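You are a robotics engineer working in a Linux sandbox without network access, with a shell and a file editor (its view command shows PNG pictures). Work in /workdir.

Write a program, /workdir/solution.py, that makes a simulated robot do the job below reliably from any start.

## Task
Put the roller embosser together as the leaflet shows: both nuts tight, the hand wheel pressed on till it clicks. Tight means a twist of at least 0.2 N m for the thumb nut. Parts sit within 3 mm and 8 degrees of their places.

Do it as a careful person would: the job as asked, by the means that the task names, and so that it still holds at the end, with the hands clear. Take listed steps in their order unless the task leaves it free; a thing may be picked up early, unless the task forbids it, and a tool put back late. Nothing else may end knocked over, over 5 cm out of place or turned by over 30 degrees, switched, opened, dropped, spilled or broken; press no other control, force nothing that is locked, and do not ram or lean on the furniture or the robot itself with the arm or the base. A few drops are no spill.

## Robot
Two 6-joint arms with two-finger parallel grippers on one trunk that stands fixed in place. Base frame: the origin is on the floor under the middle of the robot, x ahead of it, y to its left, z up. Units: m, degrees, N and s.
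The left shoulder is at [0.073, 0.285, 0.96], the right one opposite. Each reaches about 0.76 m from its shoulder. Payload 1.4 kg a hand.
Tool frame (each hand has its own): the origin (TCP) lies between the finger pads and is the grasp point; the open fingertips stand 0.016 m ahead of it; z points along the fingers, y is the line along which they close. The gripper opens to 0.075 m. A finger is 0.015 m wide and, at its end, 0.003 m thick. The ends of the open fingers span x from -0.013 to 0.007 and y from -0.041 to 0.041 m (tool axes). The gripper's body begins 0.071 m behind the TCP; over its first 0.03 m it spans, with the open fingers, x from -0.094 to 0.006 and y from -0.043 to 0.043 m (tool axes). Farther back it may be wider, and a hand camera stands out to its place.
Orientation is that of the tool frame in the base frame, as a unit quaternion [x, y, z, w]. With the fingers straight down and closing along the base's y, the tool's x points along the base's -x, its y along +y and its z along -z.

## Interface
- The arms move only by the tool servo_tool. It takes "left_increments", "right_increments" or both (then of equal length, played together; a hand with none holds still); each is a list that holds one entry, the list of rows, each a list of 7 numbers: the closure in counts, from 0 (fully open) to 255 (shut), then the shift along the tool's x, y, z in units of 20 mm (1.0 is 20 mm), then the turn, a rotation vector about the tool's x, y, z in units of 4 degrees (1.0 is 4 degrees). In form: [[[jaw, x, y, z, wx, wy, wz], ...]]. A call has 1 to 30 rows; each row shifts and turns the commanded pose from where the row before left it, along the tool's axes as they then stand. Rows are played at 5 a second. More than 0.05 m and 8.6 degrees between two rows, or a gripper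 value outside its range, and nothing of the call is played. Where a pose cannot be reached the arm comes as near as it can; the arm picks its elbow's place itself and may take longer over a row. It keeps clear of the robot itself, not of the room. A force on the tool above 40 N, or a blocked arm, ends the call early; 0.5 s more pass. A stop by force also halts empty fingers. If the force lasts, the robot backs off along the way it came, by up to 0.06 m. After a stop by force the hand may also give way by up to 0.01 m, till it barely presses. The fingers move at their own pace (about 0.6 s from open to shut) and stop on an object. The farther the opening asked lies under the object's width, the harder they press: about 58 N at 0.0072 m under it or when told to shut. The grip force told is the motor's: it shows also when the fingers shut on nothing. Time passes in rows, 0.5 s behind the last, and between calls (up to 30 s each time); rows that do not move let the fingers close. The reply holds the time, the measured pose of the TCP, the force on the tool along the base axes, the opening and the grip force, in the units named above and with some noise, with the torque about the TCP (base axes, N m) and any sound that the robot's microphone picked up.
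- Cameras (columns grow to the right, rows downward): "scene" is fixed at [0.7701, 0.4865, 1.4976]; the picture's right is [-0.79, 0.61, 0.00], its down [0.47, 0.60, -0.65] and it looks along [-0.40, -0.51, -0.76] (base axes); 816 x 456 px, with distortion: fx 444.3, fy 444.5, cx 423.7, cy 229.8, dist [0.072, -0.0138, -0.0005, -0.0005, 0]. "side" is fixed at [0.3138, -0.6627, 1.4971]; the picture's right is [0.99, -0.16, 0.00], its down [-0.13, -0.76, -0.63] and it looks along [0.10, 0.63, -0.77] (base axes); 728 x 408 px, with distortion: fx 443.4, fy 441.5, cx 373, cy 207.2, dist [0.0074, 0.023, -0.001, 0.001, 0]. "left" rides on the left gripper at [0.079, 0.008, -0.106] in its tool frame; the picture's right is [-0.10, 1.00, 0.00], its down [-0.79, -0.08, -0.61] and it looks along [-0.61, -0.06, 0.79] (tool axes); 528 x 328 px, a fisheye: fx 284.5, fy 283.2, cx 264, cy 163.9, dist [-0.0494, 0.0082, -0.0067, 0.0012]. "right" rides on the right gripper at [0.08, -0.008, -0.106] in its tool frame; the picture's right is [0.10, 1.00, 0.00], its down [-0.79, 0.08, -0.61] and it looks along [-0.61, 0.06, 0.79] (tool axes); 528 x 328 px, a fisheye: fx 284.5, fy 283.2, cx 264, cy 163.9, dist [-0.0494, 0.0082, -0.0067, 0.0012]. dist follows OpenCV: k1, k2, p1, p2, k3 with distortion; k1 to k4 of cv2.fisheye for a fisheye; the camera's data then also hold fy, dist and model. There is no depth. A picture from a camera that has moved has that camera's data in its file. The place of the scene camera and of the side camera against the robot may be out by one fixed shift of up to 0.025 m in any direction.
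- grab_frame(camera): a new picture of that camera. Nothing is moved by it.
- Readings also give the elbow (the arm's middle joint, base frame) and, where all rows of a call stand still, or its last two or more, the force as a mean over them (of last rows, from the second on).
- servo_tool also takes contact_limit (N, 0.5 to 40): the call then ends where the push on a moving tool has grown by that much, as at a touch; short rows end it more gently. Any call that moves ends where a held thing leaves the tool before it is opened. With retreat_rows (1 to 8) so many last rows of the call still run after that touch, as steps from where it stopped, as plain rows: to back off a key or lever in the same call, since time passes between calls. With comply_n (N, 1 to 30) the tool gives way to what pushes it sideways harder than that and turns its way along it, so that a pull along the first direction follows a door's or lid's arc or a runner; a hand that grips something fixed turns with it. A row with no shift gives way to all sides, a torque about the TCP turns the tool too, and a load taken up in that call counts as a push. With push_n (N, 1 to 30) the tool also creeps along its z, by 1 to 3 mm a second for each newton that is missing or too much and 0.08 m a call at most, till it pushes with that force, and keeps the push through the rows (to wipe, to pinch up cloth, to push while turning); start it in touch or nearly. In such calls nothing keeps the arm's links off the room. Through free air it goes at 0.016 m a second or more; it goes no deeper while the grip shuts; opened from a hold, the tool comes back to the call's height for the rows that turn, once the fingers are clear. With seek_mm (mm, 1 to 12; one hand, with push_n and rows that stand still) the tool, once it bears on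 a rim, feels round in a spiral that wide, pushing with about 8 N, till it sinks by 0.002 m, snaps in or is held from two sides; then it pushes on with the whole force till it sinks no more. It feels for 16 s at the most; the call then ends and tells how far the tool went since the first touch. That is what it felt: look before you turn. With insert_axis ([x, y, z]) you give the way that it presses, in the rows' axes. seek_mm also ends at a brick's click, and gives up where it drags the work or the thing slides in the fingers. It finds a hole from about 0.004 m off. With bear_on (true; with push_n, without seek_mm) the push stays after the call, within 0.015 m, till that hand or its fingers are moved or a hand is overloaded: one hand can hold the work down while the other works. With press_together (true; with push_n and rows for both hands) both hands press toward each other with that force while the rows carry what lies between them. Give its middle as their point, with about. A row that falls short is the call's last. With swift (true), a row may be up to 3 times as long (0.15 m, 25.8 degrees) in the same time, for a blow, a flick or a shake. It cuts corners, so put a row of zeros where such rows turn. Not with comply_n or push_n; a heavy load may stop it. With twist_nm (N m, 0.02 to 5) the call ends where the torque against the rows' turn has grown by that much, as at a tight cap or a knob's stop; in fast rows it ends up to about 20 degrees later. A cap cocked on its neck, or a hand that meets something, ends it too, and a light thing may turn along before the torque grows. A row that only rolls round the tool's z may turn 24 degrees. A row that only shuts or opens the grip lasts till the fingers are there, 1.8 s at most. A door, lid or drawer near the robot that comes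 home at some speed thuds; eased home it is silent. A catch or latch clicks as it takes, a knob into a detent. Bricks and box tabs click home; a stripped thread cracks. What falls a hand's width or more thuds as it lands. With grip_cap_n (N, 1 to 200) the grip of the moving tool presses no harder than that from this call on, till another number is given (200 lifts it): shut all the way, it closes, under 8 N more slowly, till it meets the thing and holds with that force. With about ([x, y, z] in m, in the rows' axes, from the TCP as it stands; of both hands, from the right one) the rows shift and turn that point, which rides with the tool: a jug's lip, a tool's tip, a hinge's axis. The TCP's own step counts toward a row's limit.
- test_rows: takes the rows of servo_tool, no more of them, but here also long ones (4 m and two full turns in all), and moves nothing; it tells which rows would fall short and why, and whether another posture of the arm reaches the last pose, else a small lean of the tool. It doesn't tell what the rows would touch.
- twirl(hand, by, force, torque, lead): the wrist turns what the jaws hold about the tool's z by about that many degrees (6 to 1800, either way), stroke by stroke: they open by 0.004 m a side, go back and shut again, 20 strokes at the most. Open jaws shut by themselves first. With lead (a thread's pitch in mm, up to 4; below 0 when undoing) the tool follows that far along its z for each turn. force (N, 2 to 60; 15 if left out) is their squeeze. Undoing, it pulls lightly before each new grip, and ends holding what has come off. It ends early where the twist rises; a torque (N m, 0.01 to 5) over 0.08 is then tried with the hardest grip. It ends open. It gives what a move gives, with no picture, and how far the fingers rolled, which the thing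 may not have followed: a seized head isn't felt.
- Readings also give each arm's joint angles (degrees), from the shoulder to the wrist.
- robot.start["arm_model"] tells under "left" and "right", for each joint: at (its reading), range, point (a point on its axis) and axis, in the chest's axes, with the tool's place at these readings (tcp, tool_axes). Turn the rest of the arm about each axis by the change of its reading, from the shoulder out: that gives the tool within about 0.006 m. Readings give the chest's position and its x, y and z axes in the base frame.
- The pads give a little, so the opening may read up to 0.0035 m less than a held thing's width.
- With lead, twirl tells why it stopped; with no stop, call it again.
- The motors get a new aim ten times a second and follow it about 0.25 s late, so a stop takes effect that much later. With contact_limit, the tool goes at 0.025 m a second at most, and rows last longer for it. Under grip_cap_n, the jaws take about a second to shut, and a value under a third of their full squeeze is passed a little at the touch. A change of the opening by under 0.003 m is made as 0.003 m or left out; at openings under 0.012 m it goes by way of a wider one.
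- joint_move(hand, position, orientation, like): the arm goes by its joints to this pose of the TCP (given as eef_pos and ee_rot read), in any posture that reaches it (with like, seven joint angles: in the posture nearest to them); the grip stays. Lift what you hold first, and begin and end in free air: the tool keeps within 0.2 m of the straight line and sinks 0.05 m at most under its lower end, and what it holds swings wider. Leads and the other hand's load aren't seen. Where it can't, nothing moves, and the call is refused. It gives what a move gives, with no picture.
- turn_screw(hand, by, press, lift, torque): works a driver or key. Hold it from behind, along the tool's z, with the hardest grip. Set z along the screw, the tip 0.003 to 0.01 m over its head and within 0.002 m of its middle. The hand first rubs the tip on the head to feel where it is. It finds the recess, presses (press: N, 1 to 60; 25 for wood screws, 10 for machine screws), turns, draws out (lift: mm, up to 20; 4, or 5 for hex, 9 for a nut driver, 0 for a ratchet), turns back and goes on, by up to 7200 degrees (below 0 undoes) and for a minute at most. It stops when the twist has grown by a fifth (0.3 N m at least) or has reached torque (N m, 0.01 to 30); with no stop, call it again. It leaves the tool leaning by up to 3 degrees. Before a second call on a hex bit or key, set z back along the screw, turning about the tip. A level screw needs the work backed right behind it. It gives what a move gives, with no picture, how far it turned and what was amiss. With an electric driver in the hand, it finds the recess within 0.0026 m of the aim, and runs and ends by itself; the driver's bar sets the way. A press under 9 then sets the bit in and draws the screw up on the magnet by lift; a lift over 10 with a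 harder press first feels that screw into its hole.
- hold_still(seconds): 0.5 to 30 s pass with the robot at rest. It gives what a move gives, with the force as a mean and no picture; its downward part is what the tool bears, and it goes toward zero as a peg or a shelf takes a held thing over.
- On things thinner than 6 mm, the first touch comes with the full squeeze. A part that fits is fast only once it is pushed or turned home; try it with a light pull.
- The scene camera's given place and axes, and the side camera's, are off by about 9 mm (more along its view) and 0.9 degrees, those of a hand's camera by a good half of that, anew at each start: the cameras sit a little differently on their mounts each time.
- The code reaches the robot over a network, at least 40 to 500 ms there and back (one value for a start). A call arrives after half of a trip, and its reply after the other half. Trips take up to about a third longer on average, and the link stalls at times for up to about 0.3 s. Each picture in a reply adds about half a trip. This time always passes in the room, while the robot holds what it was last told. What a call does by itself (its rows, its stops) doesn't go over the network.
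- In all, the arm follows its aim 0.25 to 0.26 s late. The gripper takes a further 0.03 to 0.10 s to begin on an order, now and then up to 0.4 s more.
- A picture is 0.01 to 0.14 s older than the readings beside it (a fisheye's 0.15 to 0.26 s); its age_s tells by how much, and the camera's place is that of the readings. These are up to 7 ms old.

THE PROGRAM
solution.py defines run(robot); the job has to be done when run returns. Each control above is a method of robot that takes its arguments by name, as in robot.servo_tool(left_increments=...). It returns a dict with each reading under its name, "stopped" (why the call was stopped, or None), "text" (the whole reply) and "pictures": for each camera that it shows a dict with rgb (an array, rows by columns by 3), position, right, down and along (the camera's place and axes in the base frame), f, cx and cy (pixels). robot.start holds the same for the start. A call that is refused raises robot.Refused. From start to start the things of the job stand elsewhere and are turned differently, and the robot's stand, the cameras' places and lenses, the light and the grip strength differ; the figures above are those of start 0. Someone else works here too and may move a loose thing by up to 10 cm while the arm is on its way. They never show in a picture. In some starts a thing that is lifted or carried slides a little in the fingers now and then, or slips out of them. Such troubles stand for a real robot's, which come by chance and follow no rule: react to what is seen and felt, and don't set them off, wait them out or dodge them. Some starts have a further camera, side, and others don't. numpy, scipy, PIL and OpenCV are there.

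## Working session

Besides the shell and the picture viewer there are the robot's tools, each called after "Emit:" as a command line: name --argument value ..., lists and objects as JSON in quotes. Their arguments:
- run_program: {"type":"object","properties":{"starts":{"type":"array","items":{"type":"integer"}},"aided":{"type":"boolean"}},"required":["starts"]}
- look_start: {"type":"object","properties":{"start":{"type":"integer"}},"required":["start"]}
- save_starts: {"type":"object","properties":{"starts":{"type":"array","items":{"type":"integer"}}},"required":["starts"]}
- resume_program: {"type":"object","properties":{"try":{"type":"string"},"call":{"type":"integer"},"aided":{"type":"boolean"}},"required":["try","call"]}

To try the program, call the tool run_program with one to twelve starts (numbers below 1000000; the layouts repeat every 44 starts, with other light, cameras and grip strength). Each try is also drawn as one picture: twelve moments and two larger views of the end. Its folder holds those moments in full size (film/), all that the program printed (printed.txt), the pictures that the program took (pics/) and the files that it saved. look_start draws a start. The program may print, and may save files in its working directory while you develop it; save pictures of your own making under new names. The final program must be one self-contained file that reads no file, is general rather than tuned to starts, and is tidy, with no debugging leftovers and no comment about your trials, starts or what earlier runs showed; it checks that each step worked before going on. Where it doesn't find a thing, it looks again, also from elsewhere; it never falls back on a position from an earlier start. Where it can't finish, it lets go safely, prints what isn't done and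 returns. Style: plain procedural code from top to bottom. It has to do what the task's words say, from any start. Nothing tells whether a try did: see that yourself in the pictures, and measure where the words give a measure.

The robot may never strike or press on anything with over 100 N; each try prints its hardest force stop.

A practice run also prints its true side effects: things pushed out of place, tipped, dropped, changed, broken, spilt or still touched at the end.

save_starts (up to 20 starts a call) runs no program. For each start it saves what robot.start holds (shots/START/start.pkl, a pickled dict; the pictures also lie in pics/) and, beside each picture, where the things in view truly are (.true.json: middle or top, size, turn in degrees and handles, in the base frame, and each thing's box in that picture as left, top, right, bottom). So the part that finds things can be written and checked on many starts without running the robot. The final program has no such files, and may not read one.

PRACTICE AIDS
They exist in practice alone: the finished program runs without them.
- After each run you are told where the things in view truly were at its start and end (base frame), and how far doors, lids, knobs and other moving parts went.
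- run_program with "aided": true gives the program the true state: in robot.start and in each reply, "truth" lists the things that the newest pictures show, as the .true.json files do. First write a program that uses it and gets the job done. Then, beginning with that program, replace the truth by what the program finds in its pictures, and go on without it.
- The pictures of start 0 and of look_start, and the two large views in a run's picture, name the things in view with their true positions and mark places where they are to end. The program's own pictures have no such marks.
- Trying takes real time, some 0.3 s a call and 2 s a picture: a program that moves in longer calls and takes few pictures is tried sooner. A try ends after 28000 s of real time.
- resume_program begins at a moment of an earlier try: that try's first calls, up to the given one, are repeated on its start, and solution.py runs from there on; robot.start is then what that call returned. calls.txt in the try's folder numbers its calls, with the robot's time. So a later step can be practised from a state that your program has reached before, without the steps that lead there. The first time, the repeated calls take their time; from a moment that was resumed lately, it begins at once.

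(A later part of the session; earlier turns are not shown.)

```bash
cd /workdir; cat src/n_check.py src/n_nuts.py src/o_wheel.py src/p_build.py; cat tools/hooks.py tools/live.py
```

```text
# ---------------------------------------------------------------- checking that a part sits

def side_view(cell, arm, thing, earlier):
    """A slanting view of a part in the frame, from a new side that shows well how far in it is."""
    way, choices = cell["frame"]["pose"][:3, :3] @ guide_axes(thing["kind"])[:, 2], []
    for aside in range(-90, 91, 30):
        for tilt in (10, 30):
            tool, cost = viewpoint(cell, arm, thing["pose"][:3, 3], 0.16 + thing["shape"]["radius"], aside, tilt)
            view = dict(cell["blank view"], arm=arm, camera=tool @ arm["mount"], opening=arm["opening"])
            edges = edges_of(view, thing, *visible_outline(view, thing, cell["things"]))
            shown = edges["length"] @ np.abs(edges["slope"] @ (way @ view["camera"][:3, :3])) * MM
            repeats = sum(apart(view["camera"], other["camera"])[1] < 25 for other in earlier)
            choices.append((np.log(shown + 1) - 0.01 * cost - 0.002 * apart(tool_now(arm), tool)[1] - 2 * repeats, tool))
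    travel(cell, arm, max(choices, key=lambda choice: choice[0])[1])
    return look_at_frame(cell, arm)


def stuck_poses(kind, place, least):
    """Poses in the frame in which a part may have stuck on its way in: level or, if it is long, with one end up."""
    rises = np.arange(least + 4.5 * MM, entry_rise(kind, place) + 4 * MM, 2.5 * MM)
    found = [shift(*rise * guide_axes(kind)[:, 2]) @ place for rise in rises]
    if SHAPES[kind]["radius"] > 0.04:
        span = 2 * (FEED_X if kind == "feed" else SLOT_X) * MM
        found += [shift(z=rise / 2) @ place @ turn(Y, side * np.degrees(rise / span)) for rise in rises[1:] for side in (-1, 1)]
    return found


def colour_share(views, thing, others):
    """The share of a part's visible surface that has its own colour rather than that of the frame or the mat."""
    shares = [[0.0]]
    for view in views:
        points = apply(thing["pose"], thing["shape"]["skin"])
        pixels = project(view["lens"], apply(inverse(view["camera"]), points))
        facing = (thing["shape"]["normals"] @ thing["pose"][:3, :3].T * unit(view["camera"][:3, 3] - points)).sum(1) > 0.3
        shown = facing & in_picture(view, pixels) & ~hidden(view, points + 0.5 * MM * unit(view["camera"][:3, 3] - points), others + [thing])
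        features = sample(colour_features(view), pixels)[shown]
        rivals = 0.3 + bell(features, *COLOURS["mat"]) + bell(features, *COLOURS["frame"]) * (thing["kind"] != "bridge")
        shares.append(bell(features, *COLOURS[thing["kind"]]) > rivals)
    return np.concatenate(shares).mean()


def fit_in_frame(cell, views, thing, where):
    """The part fitted close to a pose in the frame."""
    axes, others = cell["frame"]["pose"][:3, :3], [other for other in cell["things"] if other is not thing]
    guess = make_thing(thing["kind"], cell["frame"]["pose"] @ where, spread_of((2 * MM if thing["kind"] in ROLLERS else 0.6 * MM, 0.6 * MM, 0.5 * MM), 0.8, axes))
    adjust(views, [guess], (3, 2, 2), others)
    return guess


def sits(cell, arm, thing, place, rise=0.0):
    """Whether a part is in the frame, that far before its place. If it isn't, notes where it is stuck, or looks for it."""
    kind, views = thing["kind"], []
    thing["seat"], thing["pose"] = place, cell["frame"]["pose"] @ place["pose"]
    others = [other for other in cell["things"] if other is not thing]
    for _ in range(3):
        views.append(side_view(cell, arm, thing, views))
        seated = fit_in_frame(cell, views, thing, shift(*rise * guide_axes(kind)[:, 2]) @ place["pose"])
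        stuck = max((fit_in_frame(cell, views, thing, where) for where in stuck_poses(kind, place["pose"], rise)), key=lambda guess: guess["support"])
        if seated["support"] > max(stuck["support"] - 0.04, 0.18) and colour_share(views, seated, others) > 0.25:
            return True
    if stuck["support"] > 0.25 and colour_share(views, stuck, others) > 0.25:
        thing["seat"], thing["pose"] = {"pose": inverse(cell["frame"]["pose"]) @ stuck["pose"], "stuck": True}, stuck["pose"]
    else:
        look_for(cell, thing)
    return False


# ---------------------------------------------------------------- running the thumb nuts down

NUT_OPEN, NUT_HELD, NUT_LOST = 0.043, 0.0215, 0.0222
# A nut goes down a millimetre a turn, and takes about six turns.
NUT_TRAVEL = 6 * MM


def longest_run(good):
    """Start and length of the longest row of true values."""
    edges = np.flatnonzero(np.diff(np.r_[0, good, 0]))
    starts, lengths = edges[::2], edges[1::2] - edges[::2]
    return (starts[lengths.argmax()], lengths.max()) if len(starts) else (0, 0)


def stroke_for(arm, middle):
    """Tool poses 5 degrees apart, clockwise, on the longest turn that the arm can give a nut whose middle is there."""
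    best, headings = [], np.arange(0, -720, -5)
    for tilt in (0, 10, -10, 20, -20, 30, -30):
        leaning = turn(Y, tilt) @ pose(DOWN) @ shift(0.08 * MM * tilt, 0, -14.5 * MM)
        grasp = shift(z=-MM - apply(leaning, FINGER_POINTS[:5])[:, 2].min()) @ leaning
        tools = np.array([shift(*middle) @ turn(Z, angle) @ grasp for angle in headings])
        start, length = longest_run(joint_room(arm, tools) > 4)
        if min(length, 37) > len(best) + 4:
            best = list(tools[start + max(length - 37, 0) // 2:][:min(length, 37)])
    return best


def twist_lag(arm):
    """By how many degrees the hand trails a clockwise command; the wrist gives a degree for about 0.115 N m."""
    return np.degrees(gap(arm["aim"], arm["read"])[5])


def tighten(cell, arm):
    """Turns the nut on with the hardest grip till it takes about 0.4 N m. Returns whether it did."""
    set_opening(cell, arm, 0.0)
    for _ in range(10):
        aim = nudged(arm["aim"], np.r_[np.zeros(5), np.radians(twist_lag(arm) - 7)], apply(arm["aim"], 0.012 * Z))
        if not play(cell, [(arm, [aim] * 2)]) or arm["opening"] < 0.018 or twist_lag(arm) < 1.2:
            return False
        if twist_lag(arm) > 3.5 and cell["reply"][arm["hand"] + "_wrist_torque"][2] > 0.35:
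            return True
    return False


def run_down(cell, arm, nut, stroke):
    """Turns the nut stroke by stroke, quickly for the first five turns, and tightens it. Returns whether it got tight."""
    lead, strain, snug = (arm["aim"] - stroke[0])[:3, 3], np.zeros(3), False
    for _ in range(10 * 72 // len(stroke)):
        aims = [shift(*lead + strain * k / len(stroke)) @ reading for k, reading in enumerate(stroke)]
        if snug and tighten(cell, arm):
            return True
        if not snug:
            arm["asked"] = NUT_HELD
            play(cell, [(arm, [arm["aim"]] + aims[::-4 if nut["turns"] < 5.1 else -2][::-1])], swift=True, twist_nm=0.15)
            if arm["opening"] < NUT_LOST:
                return False
        snug = not snug and (bool(cell["reply"]["stopped"]) or twist_lag(arm) > 2)
        strain += 0.5 * gap(arm["aim"], arm["read"])[:3] * (1, 1, 0)
        here = np.argmin([apart(arm["aim"], aim)[1] for aim in aims])
        nut["turns"] += here / 72
        arm["asked"] = NUT_OPEN
        play(cell, [(arm, [arm["aim"]] * 2 + aims[:here + 1:4][::-1])], swift=True)
        lead += 0.5 * gap(arm["read"], grip_height(nut) @ stroke[0])[:3]
    return False


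def grip_height(nut):
    """The fingers take a nut higher up while it is still high on its stud."""
    return shift(z=0.5 * max(NUT_TRAVEL - nut["turns"] * MM, 0))


def screw_down(cell, nut):
    """Brings a hand over a nut on its stud and screws it down. Returns that arm if the nut got tight."""
    middle = (cell["frame"]["pose"] @ nut["seat"]["pose"])[:3, 3]
    arm, tools = max(((arm, stroke_for(arm, middle)) for arm in cell["arms"]),
                     key=lambda choice: len(choice[1]) - 20 * np.linalg.norm(middle - choice[0]["shoulder"]))
    if len(tools) < 14:
        raise Trouble("a thumb nut is out of reach")
    park(cell, other_arm(cell, arm))
    arm["asked"] = NUT_OPEN
    travel(cell, arm, shift(z=0.022) @ tools[0])
    look_at_frame(cell, arm)
    tools = [shift(*((cell["frame"]["pose"] @ nut["seat"]["pose"])[:3, 3] - middle)) @ tool for tool in tools]
    settle_at(cell, arm, grip_height(nut) @ tools[0], 1.2 * MM)
    tight = run_down(cell, arm, nut, [reading_for(arm, tool) for tool in tools])
    let_go(cell, arm, NUT_OPEN, 0.02 * Z)
    return arm if tight else None


# ---------------------------------------------------------------- pressing the hand wheel home

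CLAMP_OPEN = 0.066
CLAMP_BACK = shift(z=-0.022)


def clamp_poses():
    """Tool poses in the frame that have one fingertip behind the post and the other on the face of the hand wheel."""
    found = []
    for tilt, y, z in ((24, 34, 37), (31, 31.5, 42), (40, 29, 43)):
        along = -spin(np.radians(-tilt) * X) @ Z
        found.append(pose(np.transpose([np.cross(-X, along), -X, along]), np.array([92.5, y, z]) * MM - 0.016 * along))
    return np.array(found)


def clamp_costs(cell, where):
    """For each arm and clamping pose, what it costs with the frame at that pose."""
    tools = where @ clamp_poses()
    crowded = [needed_rise(tool @ CLAMP_BACK, CLAMP_OPEN, [STAND], Z, 4 * MM) > 0 for tool in tools]
    return reach_costs(cell, tools) + np.where(crowded, np.inf, 0)


def press_wheel(cell):
    """Squeezes the hand wheel onto its stub, against the post. Returns whether it has clicked home."""
    costs = clamp_costs(cell, cell["frame"]["pose"])
    if not np.isfinite(costs.min()):
        raise Trouble("the hand wheel can't be reached for pressing")
    side, choice = np.unravel_index(costs.argmin(), costs.shape)
    arm, clamp = cell["arms"][side], clamp_poses()[choice]
    park(cell, other_arm(cell, arm))
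    arm["asked"] = CLAMP_OPEN
    travel(cell, arm, cell["frame"]["pose"] @ shift(z=0.06) @ clamp @ CLAMP_BACK)
    look_at_frame(cell, arm)
    tool = cell["frame"]["pose"] @ clamp
    settle_at(cell, arm, shift(z=0.05) @ tool @ CLAMP_BACK, 1.5 * MM, 2)
    settle_at(cell, arm, tool @ CLAMP_BACK, 1.5 * MM, 2)
    advance(cell, arm, tool, 0.04)
    settle_at(cell, arm, tool, 1.5 * MM, 2)
    set_opening(cell, arm, 0.0)
    let_go(cell, arm, CLAMP_OPEN, tool[:3, :3] @ CLAMP_BACK[:3, 3])
    return cell["clicked"]


# ---------------------------------------------------------------- the assembly, step by step

def candidates(cell, kind):
    """The parts of a kind that may go in next: one that is stuck on its way in, or else the loose ones."""
    things = [thing for thing in cell["things"] if thing["kind"] == kind]
    return [thing for thing in things if thing["seat"] and "stuck" in thing["seat"]] or [thing for thing in things if not thing["seat"]]


def next_move(cell, place):
    """The next move that brings a part nearer to this place."""
    if not candidates(cell, place["kind"]):
        search(cell, place["kind"])
    if not candidates(cell, place["kind"]):
        raise Trouble("no " + place["name"] + " was found")
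    plan = plan_move(cell, candidates(cell, place["kind"]), cell["frame"]["pose"] @ place["pose"])
    if not plan:
        raise Trouble("the " + place["name"] + " can't be taken where it lies")
    return plan


def make_move(cell, plan, place):
    """Takes the part, and lays it down anew or puts it in. Returns whether it may now be in its place."""
    arm, thing = plan["arm"], plan["thing"]
    try:
        if not pick_up(cell, plan):
            return bool(thing["seat"])
        if plan["final"] and put_in(cell, plan, place["pose"]):
            return True
        set_down(cell, arm, arm["way back"] if plan["final"] else plan["release"])
    except Slip:
        let_go(cell, arm, plan["opening"], 0.02 * Z)
        if apart(thing["pose"], cell["frame"]["pose"] @ place["pose"])[0] < 0.1:
            return True
        look_for(cell, thing)
        return False
    if plan["final"]:
        find_frame(cell)
        bring_frame(cell)
    return False


def make_tight(cell, nut, place):
    """Screws a nut down till it is tight and seen to be down. Returns False if it has come off its stud."""
    nut["turns"] = 0.0
    for _ in range(4):
        arm = screw_down(cell, nut)
        if sits(cell, arm or best_viewer(cell, nut["pose"][:3, 3]), nut, place) and arm:
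            return True
        if not any(thing is nut for thing in cell["things"]):
            return False
        nut["seat"] = place
    raise Trouble("a thumb nut did not get tight")


def fit_part(cell, place):
    """Brings a part to its place in the frame and makes it fast there, beginning anew after a mishap."""
    kind, cell["clicked"] = place["kind"], False
    for _ in range(16):
        plan = next_move(cell, place)
        if make_move(cell, plan, place) and sits(cell, plan["arm"], plan["thing"], place, {"nut": NUT_TRAVEL, "wheel": MM}.get(kind, 0.0)):
            if kind == "wheel" and not any(press_wheel(cell) for _ in range(3)):
                raise Trouble("the hand wheel did not click home")
            if kind != "nut" or make_tight(cell, plan["thing"], place):
                return
    raise Trouble("the " + place["name"] + " did not go in")


def run(robot):
    cell, done = make_cell(robot), 0
    try:
        survey(cell)
        bring_frame(cell)
        for place in SEATS:
            fit_part(cell, place)
            done += 1
    except (Trouble, robot.Refused) as trouble:
        print("Stopped:", trouble)
        print("Not done:", ", ".join(place["name"] for place in SEATS[done:]))
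    for arm in cell["arms"]:
        if arm["held"]:
            set_down(cell, arm, arm["way back"])
        park(cell, arm)
# wraps the program's functions with logging; exec'd in live's namespace
import time as _t, traceback as _tb
def wrap(name):
    def deco(f):
        inner=globals()[name]
        globals()[name]=lambda *a,**k: f(inner,*a,**k)
    return deco
def now(cell): return 't=%.0f'%cell['reply']['time_s']
def keep(cell,view,name):
    things=[{k:v for k,v in t.items() if k!='shape'} for t in cell['things']]
    arm=view['arm'];held=[i for i,t in enumerate(cell['things']) if t is arm['held']]
    a={k:v for k,v in arm.items() if k!='held'}
    pickle.dump(dict(view=raw(view),arm=a,held=held,things=things,mat=cell['mat']['pose'],truth=G['truth']),open(f"{G['calls']:03d}_{name}.view",'wb'))
def true_near(kind,place,r=25):
    try: return [(p-place[:3,3]*1000,a) for p,a,*b in true_in_frame(kind) if np.linalg.norm(p[:2]-place[:2,3]*1000)<r and abs(p[2]-place[2,3]*1000-35)<45]
    except Exception: return None
@wrap('survey')
def _(f,cell):
    f(cell);log('SURVEY',now(cell),' '.join('%s%.0f'%(t['kind'][:3],100*t['support']) for t in cell['things']),'missing',[k for k in COUNTS if missing(cell,k)]);save(cell,'surveyed')
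@wrap('search')
def _(f,cell,kind,near=None):
    log('SEARCH',kind,near,now(cell));f(cell,kind,near);log('SEARCHED',kind,missing(cell,kind),now(cell))
@wrap('bring_frame')
def _(f,cell):
    f(cell);log('FRAME AT',cell['frame']['pose'][:3,3]*1000,heading(cell['frame']['pose'][:3,0]),now(cell));save(cell,'placed')
@wrap('drag')
def _(f,cell,plan):
    log('DRAG',plan['arm']['hand'],len(plan['path']),plan['width'],gap(cell['frame']['pose'],plan['path'][-1])*U);G['loud']=1;f(cell,plan);G['loud']=0;log('dragged, short by',gap(cell['frame']['pose'],plan['path'][-1])*U)
@wrap('fit_frame')
def _(f,cell,view,doubt):
    b=cell['frame']['pose'];r=f(cell,view,doubt);log('fit_frame',r,gap(b,cell['frame']['pose'])*U);shot(cell,view,'frame');return r
@wrap('play')
def _(f,cell,paths,**k):
    r=f(cell,paths,**k)
    if G.get('loud') or not r: state(cell,paths[0][0],'      ')
    return r
@wrap('plan_move')
def _(f,cell,things,where):
    t=_t.process_time();p=f(cell,things,where)
    log('PLAN',things[0]['kind'],now(cell),'cpu %.1f'%(_t.process_time()-t),p and '%s cost %.0f moves %d rise %.1f open %.0f w %.0f skew %.0f'%(p['arm']['hand'],p['cost'],p['moves'],p['release']['rise']*1000,p['opening']*1000,p['width']*1000,apart(p['skew'],np.eye(4))[1]));return p
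@wrap('lay_aside')
def _(f,cell,thing,avoid): log('ASIDE',thing['kind']);f(cell,thing,avoid)
@wrap('refit')
def _(f,cell,view,thing):
    b=thing['pose'];r=f(cell,view,thing);log('hover',r,'%.2f'%thing['support'],gap(b,thing['pose'])*U,'match %.2f'%view['match'],'beyond',view['arm']['beyond']*U);shot(cell,view,'hover_'+thing['kind']);keep(cell,view,'hover_'+thing['kind']);return r
@wrap('take')
def _(f,cell,plan):
    r=f(cell,plan);a=plan['arm'];log('take',r,'w %.1f'%(a['opening']*1000),r and gap(inverse(plan['grasp']),a['in hand'])*U);return r
@wrap('set_down')
def _(f,cell,plan): log('SET DOWN');f(cell,plan)
@wrap('travel')
def _(f,cell,arm,tool,rest=1):
    r=f(cell,arm,tool,rest)
    if not r: log('TRAVEL FAILED',arm['hand'],gap(tool_now(arm),tool)*U)
    return r
@wrap('look_at_frame')
def _(f,cell,arm,*a):
    b=cell['frame']['pose'];v=f(cell,arm,*a);t=arm['held'];s='look F%.2f'%cell['frame']['support'];name=G.get('tag') or (t['kind'] if t else 'look')
    shot(cell,v,name);keep(cell,v,name);d=gap(b,cell['frame']['pose'])*U
    if t and G.get('place') is not None:
        place=G['place'];log(s,d[[0,1,5]],'P%.2f/%.0f'%(t['support'],t['seen']),'slip',gap(arm['as taken'],arm['in hand'])*U,'at',gap(place,inverse(cell['frame']['pose'])@t['pose'])*U,'true',(true_near(t['kind'],place) or [])[-1:])
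    else: log(s,d[[0,1,5]])
    return v
@wrap('put_in')
def _(f,cell,plan,seat_pose,*a):
    G['place']=seat_pose@plan['release']['symmetry'];r=f(cell,plan,seat_pose,*a);G['place']=None;log('put_in',r);return r
@wrap('steer')
def _(f,cell,arm,place,shifts,*a):
    r=f(cell,arm,place,shifts,*a);log('   r%d %5.1f'%(len(shifts),shifts[-1][2]*1000),gap(place,inverse(cell['frame']['pose'])@arm['held']['pose'])*U,cell['reply'][arm['hand']+'_wrist_force']);return r
for _n in ('enter','slide_down','slip_past_collar'):
    def _w(f,*a,_n=_n):
        r=f(*a);log(' ',_n,'%.1f -> %.1f'%(a[3]*1000,r*1000));return r
    wrap(_n)(_w)
@wrap('side_view')
def _(f,cell,arm,thing):
    G['tag']='check_'+thing['kind'];v=f(cell,arm,thing);G['tag']=None;log('CHECK true',true_near(thing['kind'],thing['seat']['pose']));return v
@wrap('screw_down')
def _(f,cell,nut,*a):
    save(cell,'nut%d'%G['calls']);G['loud']=1;r=f(cell,nut,*a);G['loud']=0;log('SCREWED',r,now(cell));return r
@wrap('press_wheel')
def _(f,cell):
    save(cell,'wheel%d'%G['calls']);G['loud']=1;r=f(cell);G['loud']=0;log('PRESSED',r,now(cell));return r
@wrap('fit_part')
def _(f,cell,place):
    k=[i for i,s in enumerate(SEATS) if s is place or s['name']==place['name'] and np.allclose(s['pose'],place['pose'])][0]
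    log('==== SEAT',k,place['name'],now(cell));f(cell,place);save(cell,'s%d'%k)
@wrap('run')
def _(f,robot):
    try: f(Proxy(robot))
    except Exception: t=[l for l in _tb.format_exc().split('\n') if 'SRC' in l or l[:1]!=' '];log('\n'.join(t));print('\n'.join(t[-4:]))
    log('END t=%.0f cpu %.0f'%(G['last']['time_s'] if 'time_s' in G['last'] else -1,_t.process_time()))
# helpers for test programs that run on the robot
import sys; sys.path[:0]=['/workdir/tools']
from lib import *
exec(compile(src(),'SRC','exec'))
from sheet import sheet
np.set_printoptions(suppress=True,precision=2,linewidth=200)
U=np.array([1000]*3+[57.3]*3)
NAME={'embosser frame':'frame','half bearing':'half','double bearing':'double','spring pad':'pad','rubber roller':'rubber','flower roller':'flower','top bridge':'bridge','feed plate':'feed','thumb nut':'nut','hand wheel':'wheel'}
G={'calls':0,'truth':None,'log':None}
def log(*a):
    if G['log'] is None: G['log']=open('log.txt','w')
    print(f"[{G['calls']}]",*a,file=G['log'],flush=True)
class Proxy:
    def __init__(s,r): s.r=r;s.start=r.start;s.Refused=r.Refused;G.update(calls=0,log=None,truth=r.start.get('truth'))
    def __getattr__(s,n):
        def call(**k):
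            G['calls']+=1;r=getattr(s.r,n)(**k);G['last']=r
            if r.get('truth'): G['truth']=r['truth']
            if n=='servo_tool':
                for l in r['text'].split('\n'):
                    if not l.startswith(('time_s','left_','right_','left ','right ','chest','stopped')) and l.strip(): log('NOTE',l[:200])
            if r.get('stopped'): log('STOPPED',n,r['stopped'])
            for l in r['text'].split('\n'):
                if n!='servo_tool' and any(w in l.lower() for w in('sound','heard','click','thud','crack')): log('HEARD',l[:200])
            return r
        return call
def state(cell,arm,tag=''):
    r=cell['reply'];h=arm['hand']
    log(tag,'lag',gap(arm['aim'],arm['read'])*U,'F',r.get(h+'_mean force',r[h+'_wrist_force']),'T',r[h+'_wrist_torque'],'w',arm['opening'],r['stopped'] or '')
def save(cell,name):
    c={k:v for k,v in cell.items() if k not in('robot','reply','grasps','blank view')}
    sh=[(t,t.pop('shape')) for t in cell['things']+[cell[k] for k in('mat','ground','rests','leaflet')]]
    pickle.dump((c,G['calls']),open(f'{name}.pkl','wb'))
    for t,s in sh: t['shape']=s
    log('SAVED',name)
def load(robot,path):
    c,n=pickle.load(open(path,'rb'))
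    for t in c['things']+[c[k] for k in('mat','ground','rests','leaflet')]: t['shape']=SHAPES[t['kind']]
    c.update(robot=robot,grasps={})
    for t in c['things']:
        if t['kind'] in('flower','wheel') and not t['seat'] and t['pose'][1,0]>0: t['pose']=t['pose']@turn(Z,180)
    st=pickle.load(open('/workdir/shots/0/start.pkl','rb'))['pictures']['left'];c['blank view']={'rgb':st['rgb'],'lens':st}
    for t in c['things']: t.setdefault('unsure',False)
    if robot: G['calls']=n;take_in(c,robot.start)
    return c
def drawn(view,things,others=None,s=2,g=0.7):
    im=cv2.resize((255*(view['rgb']/255)**g).astype(np.uint8),None,fx=s,fy=s,interpolation=cv2.INTER_CUBIC)
    for t in things:
        e=edges_of(view,t,*visible_outline(view,t,things if others is None else others))
        for u in e['pixels']: cv2.circle(im,(int(((u[0]+.5)*s-.5)*16),int(((u[1]+.5)*s-.5)*16)),8,(0,255,255),-1,cv2.LINE_AA,4)
    return im
def shot(cell,view,name,things=None):
    cv2.imwrite(f"{G['calls']:03d}_{name}.jpg",drawn(view,things or cell['things'],cell['things'])[:,:,::-1])
def raw(v): return dict(hand=v['arm']['hand'],rgb=v['rgb'],lens=v['lens'],read=v['read'],camera=v['camera'],opening=v['opening'],mount=v['arm']['mount'])
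def true_in_frame(kind,near=None):
    T=G['truth'];F=[t for t in T if t['name']=='embosser frame']
    if F: G['F']=shift(*F[0]['centre'])@turn(Z,F[0]['yaw'])@shift(z=-.056)
    return [(apply(inverse(G['F']),t['centre']).round(4)*1000,t['tilt'],t['yaw'],[round(z*1000-749) for z in t['foot_top_z']]) for t in T if NAME.get(t['name'])==kind and np.linalg.norm(apply(inverse(G['F']),t['centre'])[:2])<.125]
def file_view(cell,path,opening):
    import json
    j=json.load(open(path+'.json'));j['rgb']=cv2.imread(path+'.png')[:,:,::-1].copy()
    return make_view(cell['arms'][path.endswith('right')],j,opening)
def crop(view,things,others=None,r=55,s=4):
    u=project(view['lens'],apply(inverse(view['camera']),things[0]['pose'][:3,3][None]))[0]
    return cv2.getRectSubPix(drawn(view,things,others,s),(2*r*s,2*r*s),(float(u[0]*s),float(u[1]*s)))
def brief(r): return ' | '.join(l for l in r['text'].split('\n') if not l.startswith(('left_','right_','left ','right ','chest')))
exec(compile(open('/workdir/tools/hooks.py').read(),'HOOKS','exec'))
```

```bash
cd /workdir; cat src/b_track.py src/d_parts.py src/e_fit.py
```

```text
# ---------------------------------------------------------------- pictures

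def project(lens, points, with_slope=False):
    """Pixels of points given in the frame of a fisheye camera, and optionally d(pixel) / d(point)."""
    x, y, z = points[:, 0], points[:, 1], points[:, 2]
    radius = np.maximum(np.hypot(x, y), 1e-9)
    angle = np.minimum(np.arctan2(radius, z), 1.35)
    k = lens["dist"]
    a2 = angle ** 2
    scale = angle * (1 + a2 * (k[0] + a2 * (k[1] + a2 * (k[2] + a2 * k[3])))) / radius
    focal = np.array([lens["f"], lens["fy"]])
    pixels = points[:, :2] * scale[:, None] * focal + [lens["cx"], lens["cy"]]
    if not with_slope:
        return pixels
    growth = (1 + a2 * (3 * k[0] + a2 * (5 * k[1] + a2 * (7 * k[2] + a2 * 9 * k[3])))) / (radius ** 2 + z ** 2)
    outward = points[:, :2] / radius[:, None]
    slope = np.zeros((len(points), 2, 3))
    slope[:, :, :2] = scale[:, None, None] * np.eye(2) + (growth * z - scale)[:, None, None] * outward[:, :, None] * outward[:, None, :]
    slope[:, :, 2] = -(growth * radius)[:, None] * outward
    return pixels, slope * focal[:, None]


def sight_lines(lens, pixels):
    """Unit directions, in the camera's frame, of the given pixels."""
    flat = (np.reshape(pixels, (-1, 2)) - [lens["cx"], lens["cy"]]) / [lens["f"], lens["fy"]]
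    bent = np.maximum(np.linalg.norm(flat, axis=1), 1e-9)
    angles = np.linspace(0, 1.35, 300)
    table = angles * np.polyval(np.r_[lens["dist"][3::-1], 1], angles ** 2)
    angle = np.interp(bent, table, angles)
    return np.c_[flat * (np.sin(angle) / bent)[:, None], np.cos(angle)]


def sample(image, pixels):
    """The image's values at an array of (column, row) places."""
    flat = np.reshape(pixels, (-1, 2)).astype(np.float32)
    padded = np.resize(flat, ((len(flat) // 1024 + 1) * 1024, 2)).reshape(-1, 1024, 2)
    values = cv2.remap(image, padded, None, cv2.INTER_LINEAR, borderMode=cv2.BORDER_REPLICATE)
    return values.reshape((-1,) + image.shape[2:])[:len(flat)].reshape(pixels.shape[:-1] + image.shape[2:])


def in_picture(view, pixels, border=3):
    rows, columns = view["rgb"].shape[:2]
    return (pixels > border).all(-1) & (pixels < [columns - 1 - border, rows - 1 - border]).all(-1)


def edge_images(rgb):
    """A picture's colour gradients, and the gain that brings their grain to the size 1."""
    light = rgb.astype(np.float32) / 255
    smooth = cv2.GaussianBlur(light ** 1.35, (0, 0), 0.7)
    gradients = np.dstack([cv2.Scharr(smooth, -1, 1, 0), cv2.Scharr(smooth, -1, 0, 1)])
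    gain = (cv2.GaussianBlur(light.max(2), (0, 0), 1.5) + 0.05) ** -0.85
    grain = max(np.median((np.linalg.norm(gradients, axis=2) * gain)[light.max(2) >= min(0.15, light.max())]), 0.2)
    return {"gradients": (gradients * 2000).astype(np.int16), "gain": gain / grain / 2000, "lines": None}


def given_pose(picture):
    axes = np.array([picture["right"], picture["down"], picture["along"]]).T
    return pose(Rotation.from_matrix(axes).as_matrix(), picture["position"])


def line_field(view, blur):
    """For each pixel, the doubled direction of the edge there, as long as the edge is clear (0 to 1)."""
    if view["lines"] is None:
        scaled = view["gradients"] * view["gain"][:, :, None]
        dx, dy = scaled[:, :, :3], scaled[:, :, 3:]
        xx, yy, xy = (dx * dx).sum(2), (dy * dy).sum(2), (dx * dy).sum(2)
        view["lines"] = np.dstack([xx - yy, 2 * xy]) / (xx + yy + 12)[:, :, None]
    return cv2.GaussianBlur(view["lines"], (0, 0), blur)


def drawn_edges(view, in_camera, points, tangents, step):
    """Edge points as a view shows them: places in the camera's frame, pixels, normals and lengths in pixels."""
    points, tangents = apply(in_camera, points), tangents @ in_camera[:3, :3].T
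    pixels, slope = project(view["lens"], points, True)
    along = np.einsum("nij,nj->ni", slope, tangents)
    length = np.linalg.norm(along, axis=1)
    keep = in_picture(view, pixels) & (length * np.linalg.norm(points, axis=1) > 0.15 * view["lens"]["f"]) & (points[:, 2] > 0.01)
    normals = unit(along[keep][:, ::-1] * [1, -1])
    return {"points": points[keep], "pixels": pixels[keep], "normals": normals, "length": np.minimum(length[keep] * step, 4.0),
            "drift": slope[keep], "slope": np.einsum("ni,nij->nj", normals, slope[keep])}


def match_edges(view, edges, reach):
    """For each edge point, how far along its normal the picture's edge lies (pixels), and how sure that is."""
    offsets = np.arange(-reach - 1, reach + 1.01, 0.5)
    normals = edges["normals"][:, None, :]
    places = edges["pixels"][:, None, :] + offsets[:, None] * normals
    aside = 0.6 * normals[..., ::-1] * [1, -1]
    gradients = sample(view["gradients"], places + aside) / np.float32(2) + sample(view["gradients"], places - aside) / np.float32(2)
    dx, dy = gradients[..., :3], gradients[..., 3:]
    nx, ny = normals[..., :1].astype(np.float32), normals[..., 1:].astype(np.float32)
    across, along = np.linalg.norm(dx * nx + dy * ny, axis=2), np.linalg.norm(dx * ny - dy * nx, axis=2)
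    left, middle, right = across[:, :-2], across[:, 1:-1], across[:, 2:]
    strength = middle * sample(view["gain"], places[:, 1:-1])
    peak = (middle >= left) & (middle > right) & (middle > 1.8 * along[:, 1:-1]) & (strength > 1.3)
    sure = peak * strength ** 2 / (strength ** 2 + 16)
    best = np.argmax(sure * np.exp(-0.5 * (offsets[1:-1] / (0.6 * reach)) ** 2), axis=1)
    pick = np.arange(len(best)), best
    bend = np.minimum(left[pick] - 2 * middle[pick] + right[pick], -1e-6)
    return offsets[1:-1][best] + np.clip(0.25 * (left[pick] - right[pick]) / bend, -0.3, 0.3), sure[pick]


# ---------------------------------------------------------------- the parts of the kit and the gripper (mm)

AXIS_Y, SLOT_X, STUD_Y = 17.5, 80.0, 21.0
BASE_TOP, SILL, POST_TOP, STUD_TOP, PIN_TOP = 12.3, 24.0, 95.0, 111.4, 104.0
FEED_X, FEED_Y, FEED_TOP, FEED_PIN_TOP = 58.0, -34.5, 48.0, 56.5
ROLLERS, COLLAR = ("rubber", "flower"), 7 * MM
MAT_HALF, MAT_RIM, MAT_THICKNESS = np.array([150.0, 380.0]), 6.0, 9.0


def frame_shape():
    """The origin is under the middle of the base; x runs toward the hand wheel, y away from the feed plate."""
    boxes, rods = [(-94, 94, -62, 62.5, 0, BASE_TOP)], []
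    for s in (-1, 1):
        boxes.append((s * 73.8, s * 86.2, AXIS_Y - 11.3, AXIS_Y + 11.3, BASE_TOP, SILL))
        boxes.append((s * 52, s * 64, FEED_Y - 11.8, FEED_Y + 11.8, BASE_TOP, FEED_TOP))
        rods.append((2, (s * FEED_X, FEED_Y, FEED_TOP), FEED_PIN_TOP - FEED_TOP, 1.9))
        for t in (-1, 1):
            boxes.append((s * 73.8, s * 86.2, AXIS_Y + t * 11.3, AXIS_Y + t * 30.1, BASE_TOP, POST_TOP))
            top, radius = (STUD_TOP, 2.8) if s == t else (PIN_TOP, 2.2)
            rods.append((2, (s * SLOT_X, AXIS_Y + t * STUD_Y, POST_TOP), top - POST_TOP, radius))
    return make_shape(boxes, rods, step=2)


def slider_shape(height, upper_groove, lower_groove):
    boxes = [(-9.5, 9.5, -5.5, 5.5, lower_groove - height / 2, height / 2 - upper_groove)]
    for t in (-1, 1):
        boxes.append((-9.5, 9.5, t * 5.5, t * 11, -height / 2, height / 2))
        boxes += [(s * 6.5, s * 9.5, t * 11, t * 16, -height / 2, height / 2) for s in (-1, 1)]
    return make_shape(boxes)


def roller_shape(with_stub):
    rods = [(0, (-92, 0, 0), 189 if with_stub else 184, 4.9), (0, (-49.5, 0, 0), 99, 15),
            (0, (-70, 0, 0), 4.5, 7), (0, (65.5, 0, 0), 4.5, 7)]
    return make_shape([], rods + [(0, (97, 0, 0), 14, 3.8)] * with_stub, step=1.5)


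SHAPES = {
    "frame": frame_shape(),
    "half": slider_shape(14, 5, 0),
    "double": slider_shape(30, 5, 5),
    "pad": slider_shape(12, 0, 0),
    "rubber": roller_shape(True),
    "flower": roller_shape(False),
    "bridge": make_shape([(-68, 68, -12, 12, -3, 3), (68, 92, -30, 30, -3, 3), (-68, -92, -30, 30, -3, 3)], [],
                         [(2, (s * SLOT_X, t * STUD_Y, z), 3.2) for s in (-1, 1) for t in (-1, 1) for z in (-3, 3)], 1.5),
    "feed": make_shape([(-66, 66, -22, 22, -5.5, -1.5), (47, 50, -22, 22, -1.5, 5.5), (-47, -50, -22, 22, -1.5, 5.5)], [],
                       [(2, (s * FEED_X, 0, z), 2.7) for s in (-1, 1) for z in (-5.5, -1.5)], 1.5),
    "nut": make_shape([], [(2, (0, 0, -5), 10, 13)], [(2, (0, 0, z), 2.8) for z in (-5, 5)]),
    "wheel": make_shape([], [(0, (-7, 0, 0), 14, 24)], [(0, (x, 0, 0), 4) for x in (-7, 7)]),
    "mat": make_shape([np.r_[np.outer(MAT_HALF - MAT_RIM, (-1, 1)).ravel(), -0.6, 0]], step=5),
    "ground": make_shape([(-900, 900, -900, 900, -99, -MAT_THICKNESS), np.r_[np.outer(MAT_HALF, (-1, 1)).ravel(), -99, 0]], step=300),
    "rests": make_shape([(50, 112, y - 5, y + 5, 0, 8) for y in (180, 320)] + [(84, 128, y - 5, y + 5, 0, 8) for y in (-320, -220)]
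                        + [(x - 3, x + 3, 215, 285, 0, 5) for x in (-111, -77, -32, 2)]
                        + [(x - 3, x + 3, -205, -175, 0, 8) for x in (6, 46)], step=3),
    "stand": make_shape([(-100, 163, -450, 450, 835, 863)], step=12),
    "leaflet": make_shape([(0, 310, -380, 140, -100, 0)], step=15),
}
LEAFLET_ON_MAT = shift(168 * MM, 0, -MAT_THICKNESS * MM) @ turn(Y, -63)
COUNTS = {"frame": 1, "bridge": 1, "rubber": 1, "flower": 1, "feed": 1, "wheel": 1, "pad": 2, "half": 4, "double": 2, "nut": 2}

# Cross sections of a finger: z, the x of its back edge, its thickness. Its front lies at x = 6.
FINGER = np.array([(16, -4.7, 2.6), (8, -13.2, 4.2), (-12, -29.8, 8.0), (-26, -45, 14.0), (-42, -94, 20.7), (-57, -94, 23)])
FINGER_CORNERS = [np.array([(x, y, z) for z, back, thickness in pair for x in (6, back) for y in (0, thickness)]) * MM
                  for pair in (FINGER[[0, 1, 2]], FINGER[[2, 3]], FINGER[[3, 4, 5]])]
FINGER_PIECES = [hull_planes(corners) for corners in FINGER_CORNERS]
GRIPPER_BODY = make_shape([(-96, 8, -48, 48, -100, -56), (-74, -14, -30, 30, -200, -100),
                           (-14, 70, -12, 12, -114, -100), (66, 98, -22, 22, -124, -92)], step=20)


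def finger_ridges():
    """Points along the four long edges of a finger and across its tip."""
    z = np.r_[16:-12:-2, -12:-58:-3]
    back, thickness = [np.interp(-z, -FINGER[:, 0], FINGER[:, k]) for k in (1, 2)]
    ridges = [np.c_[x, y, z] for x in (np.full(len(z), 6), back) for y in (np.zeros(len(z)), thickness)]
    return np.vstack(ridges + [[(x, y, 16) for x in (-2, 0.6, 3.3) for y in (0, 2.6)]]) * MM


FINGER_RIDGES = finger_ridges()


def gripper_shape(opening):
    """Convex pieces and edge points of the gripper in the tool's frame."""
    moved = [planes - np.outer(planes[:, 1], (0, 0, 0, opening / 2)) for planes in FINGER_PIECES]
    points = FINGER_RIDGES + opening / 2 * Y
    return {"pieces": moved + [planes * (1, -1, 1, 1) for planes in moved] + GRIPPER_BODY["pieces"],
            "points": np.vstack([points, points * (1, -1, 1), GRIPPER_BODY["points"], GRIPPER_BODY["corners"]])}


def finger_edges(opening):
    """Points and tangents on the outline that the fingers show to their own camera."""
    outer = np.array([(6, 0, 16), (6, 2.6, 16), (6, 8.0, -12), (6, 19.8, -40)])
    inner = np.array([(-4.7, 0, 16), (-13.2, 0, 8), (-26.5, 0.4, -8), (-36, 0.9, -20)])
    points, tangents = [], []
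    for line in (outer, inner) if opening > 0.03 else (outer,):
        for a, b in zip(line[:-1], line[1:]):
            places = spaced(0, np.linalg.norm(b - a), 0.8)
            points.append((a + places[:, None] * unit(b - a)) * MM + opening / 2 * Y)
            tangents.append(np.tile(unit(b - a), (len(places), 1)))
    points, tangents = np.vstack(points), np.vstack(tangents)
    return np.vstack([points, points * (1, -1, 1)]), np.vstack([tangents, tangents * (1, -1, 1)])


# ---------------------------------------------------------------- fitting shapes to the views

def spread_of(metres, degrees, axes=np.eye(3)):
    """The covariance of a pose that is known so well along and about the given axes."""
    both = np.kron(np.eye(2), axes)
    return both @ np.diag(np.r_[np.ones(3) * metres, np.radians(np.ones(3) * degrees)] ** 2) @ both.T


def make_thing(kind, where, spread=None):
    return {"kind": kind, "shape": SHAPES[kind], "pose": where, "spread": spread, "seat": None, "unsure": False}


STAND = make_thing("stand", np.eye(4))


def make_view(arm, picture, opening):
    view = {"rgb": picture["rgb"], "lens": {key: picture[key] for key in ("f", "fy", "cx", "cy", "dist")}, "arm": arm,
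            "opening": opening, "read": given_pose(picture) @ inverse(arm["given mount"]), **edge_images(picture["rgb"])}
    view["camera"] = expected_camera(view)
    return view


def expected_camera(view, step=np.zeros(14)):
    arm = view["arm"]
    return true_tool(arm, view["read"], arm["error"] + step) @ arm["mount"]


def hidden(view, points, others):
    """Which points the gripper or one of the other things covers."""
    mount, eye = view["arm"]["mount"], view["camera"][:3, 3]
    in_tool = apply(mount @ inverse(view["camera"]), points)
    covered = blocked(gripper_shape(view["opening"])["pieces"][:7], in_tool, mount[:3, 3], 0.7 * MM, 1.2 * MM)
    lines = unit(points - eye)
    for other in list(others) + [STAND] * int(eye[0] < 0.17):
        near = (np.linalg.norm(np.cross(lines, other["pose"][:3, 3] - eye), axis=1) < other["shape"]["radius"] + MM) & ~covered
        if near.any() and other["kind"] != "mat":
            back = inverse(other["pose"])
            covered[near] = blocked(other["shape"]["pieces"], apply(back, points[near]), apply(back, eye), 0.4 * MM, 1.5 * MM)
    return covered


def visible_outline(view, thing, others):
    """The points and tangents, in the thing's frame, of the edges that the view can show."""
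    where = inverse(view["camera"]) @ thing["pose"]
    points, tangents = outline(thing["shape"], inverse(where)[:3, 3])
    keep = in_picture(view, project(view["lens"], apply(where, points)), -20)
    keep[keep] = ~hidden(view, apply(thing["pose"], points[keep]), [other for other in others if other is not thing])
    return points[keep], tangents[keep]


def edges_of(view, thing, points, tangents):
    return drawn_edges(view, inverse(view["camera"]) @ thing["pose"], points, tangents, thing["shape"]["step"])


def edge_terms(view, edges, reach):
    """How far each edge point has to move, its weight, and how well the picture already bears it out."""
    offsets, sure = match_edges(view, edges, reach)
    weights = 0.5 * sure * edges["length"] / (1 + (offsets / (0.3 * reach)) ** 2) ** 2
    return offsets, weights, sure * np.exp(-0.5 * (offsets / 0.8) ** 2)


def adjust(views, things, reaches, others=(), cameras=None, learn=()):
    """Moves the things, the cameras (if their spread is given) and the errors of the arms in learn till the edges fit.

    Each thing gets the spread of the fit, the length of its edges in view (pixels) and the share of them that is borne out."""
    first_camera, first_arm = 6 * len(things), 6 * (len(things) + len(views))
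    priors = [(thing.get("expected", thing["pose"]), np.linalg.inv(thing["spread"])) for thing in things]
    errors, outlines = [arm["error"] for arm in learn], {}
    for turn_number, reach in enumerate(reaches):
        size = first_arm + 14 * len(learn)
        matrix, pull = np.eye(size) * 1e-6, np.zeros(size)

        def add(columns, slopes, weights, wanted):
            weighted = slopes.T * weights if weights.ndim == 1 else slopes.T @ weights
            matrix[np.ix_(columns, columns)] += weighted @ slopes
            pull[columns] += weighted @ wanted

        for j, thing in enumerate(things):
            own = np.arange(6 * j, 6 * j + 6)
            add(own, np.eye(6), priors[j][1], gap(thing["pose"], priors[j][0]))
            lengths, borne = 1e-9, 0.0
            for i, view in enumerate(views):
                if turn_number % 3 == 0:
                    outlines[i, j] = visible_outline(view, thing, others)
                edges = edges_of(view, thing, *outlines[i, j])
                if len(edges["points"]) > 5:
                    offsets, weights, agrees = edge_terms(view, edges, reach)
                    lengths, borne = lengths + edges["length"].sum(), borne + agrees @ edges["length"]
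                    eye = view["camera"]
                    slopes, points = edges["slope"] @ eye[:3, :3].T, apply(eye, edges["points"])
                    slopes = np.c_[slopes, np.cross(points - thing["pose"][:3, 3], slopes), -slopes, -np.cross(points - eye[:3, 3], slopes)]
                    columns = own if cameras is None else np.r_[own, first_camera + 6 * i + np.arange(6)]
                    add(columns, slopes[:, :len(columns)], weights, offsets)
            thing["seen"], thing["support"] = lengths, borne / lengths
        for i, view in enumerate(() if cameras is None else views):
            expected, columns, slopes = expected_camera(view), first_camera + 6 * i + np.arange(6), np.eye(6)
            for k, arm in enumerate(learn):
                if arm is view["arm"]:
                    columns = np.r_[columns, first_arm + 14 * k + np.arange(14)]
                    slopes = np.c_[slopes, np.transpose([gap(expected, expected_camera(view, step)) for step in np.eye(14) * 1e-4]) * -1e4]
            add(columns, slopes, np.linalg.inv(cameras), gap(view["camera"], expected))
        for k, arm in enumerate(learn):
            add(first_arm + 14 * k + np.arange(14), np.eye(14), arm["error weights"], errors[k] - arm["error"])
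        spreads = np.linalg.inv(matrix)
        step = spreads @ pull
        for j, thing in enumerate(things):
            thing["pose"] = nudged(thing["pose"], step[6 * j:6 * j + 6])
            thing["fit spread"] = spreads[6 * j:6 * j + 6, 6 * j:6 * j + 6]
        for i, view in enumerate(views):
            view["camera"] = nudged(view["camera"], step[first_camera + 6 * i:][:6])
        for k, arm in enumerate(learn):
            own = slice(first_arm + 14 * k, first_arm + 14 * k + 14)
            arm["error"], arm["fit weights"] = arm["error"] + step[own], np.linalg.inv(spreads[own, own])


def agreement(field, pixels, normals):
    """How well a line field bears out edges at these pixels (-1 to 1)."""
    found = sample(field, pixels)
    return found[..., 0] * (normals[..., 0] ** 2 - normals[..., 1] ** 2) + found[..., 1] * 2 * normals[..., 0] * normals[..., 1]


def find_mount(arm, views):
    """Finds where the camera sits on its hand from the fingers' outline. Returns the share of it that fits."""
    def edges_in(view, mount):
        return drawn_edges(view, inverse(mount), *finger_edges(view["opening"]), 0.8 * MM)

    mount = arm["given mount"]
    moves = np.stack(np.meshgrid(*[np.arange(-14, 14.1, 1.5) * MM] * 3), -1).reshape(-1, 3)
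    scores = -np.linalg.norm(moves, axis=1)
    for view in views:
        edges = {key: values[::4] for key, values in edges_in(view, mount).items()}
        pixels = project(view["lens"], (edges["points"] - (moves @ mount[:3, :3])[:, None]).reshape(-1, 3))
        scores = scores + agreement(line_field(view, 1.5), pixels.reshape(len(moves), -1, 2), edges["normals"]).mean(1)
    mount = shift(*moves[np.argmax(scores)]) @ mount
    for reach in (5, 4, 3, 3, 2, 2):
        matrix = np.linalg.inv(spread_of(6 * MM, 0.4))
        pull, support = matrix @ gap(mount, arm["given mount"]), []
        for view in views:
            edges = edges_in(view, mount)
            offsets, weights, agrees = edge_terms(view, edges, reach)
            slopes = -np.c_[edges["slope"] @ mount[:3, :3].T, np.cross(edges["points"], edges["slope"]) @ mount[:3, :3].T]
            matrix, pull = matrix + slopes.T * weights @ slopes / len(views), pull + slopes.T @ (weights * offsets) / len(views)
            support.append(agrees.mean())
        mount = nudged(mount, np.linalg.solve(matrix, pull))
    arm["mount"] = mount
    return max(support)


def thinned(edges, count):
    """So many of the edge points, evenly spread along the edges."""
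    total = np.cumsum(edges["length"])
    chosen = np.searchsorted(total, spaced(0, total[-1], total[-1] / count))
    return {key: values[chosen] for key, values in edges.items()}


def search_step(shown, pivot, spread, count=700):
    """The small step of things that best brings their edges onto the lines of the views. Shown holds views with edges."""
    rng, root, groups = np.random.default_rng(0), np.linalg.cholesky(spread), []
    for view, edges in shown:
        if edges["length"].sum() > 40:
            edges = thinned(edges, 120)
            drift = edges["drift"] @ view["camera"][:3, :3].T
            drift = np.dstack([drift, np.cross((apply(view["camera"], edges["points"]) - pivot)[:, None], drift)])
            groups.append((line_field(view, 2.0), edges, (drift @ root).reshape(-1, 6)))
    tries = np.vstack([np.zeros(6), rng.normal(size=(2 * count, 6))])
    for shrink in (0.5, 0.3, 0.18, 0.1, 0):
        scores = -0.004 * (tries ** 2).sum(1)
        for field, edges, drift in groups:
            scores += agreement(field, edges["pixels"] + (tries @ drift.T).reshape(len(tries), -1, 2), edges["normals"]).mean(1) / len(groups)
        best = tries[np.argsort(-scores)[:15]]
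        tries = np.vstack([best, best[rng.integers(15, size=count // 2)] + shrink * rng.normal(size=(count // 2, 6))])
    return root @ best[0]


def search_camera(view, things, others, spread):
    """Roughly aligns a view's camera with things whose places are known. The spread is that of the tool."""
    pivot = (view["camera"] @ inverse(view["arm"]["mount"]))[:3, 3]
    parts = [edges_of(view, thing, *visible_outline(view, thing, others)) for thing in things]
    edges = {key: np.concatenate([part[key] for part in parts]) for key in parts[0]}
    view["camera"] = nudged(view["camera"], -search_step([(view, edges)], pivot, spread), pivot)


def search_thing(views, thing, others):
    """Roughly aligns a thing with the views, within its spread."""
    shown = [(view, edges_of(view, thing, *visible_outline(view, thing, others))) for view in views]
    thing["pose"] = nudged(thing["pose"], search_step(shown, thing["pose"][:3, 3], thing["spread"]))
```

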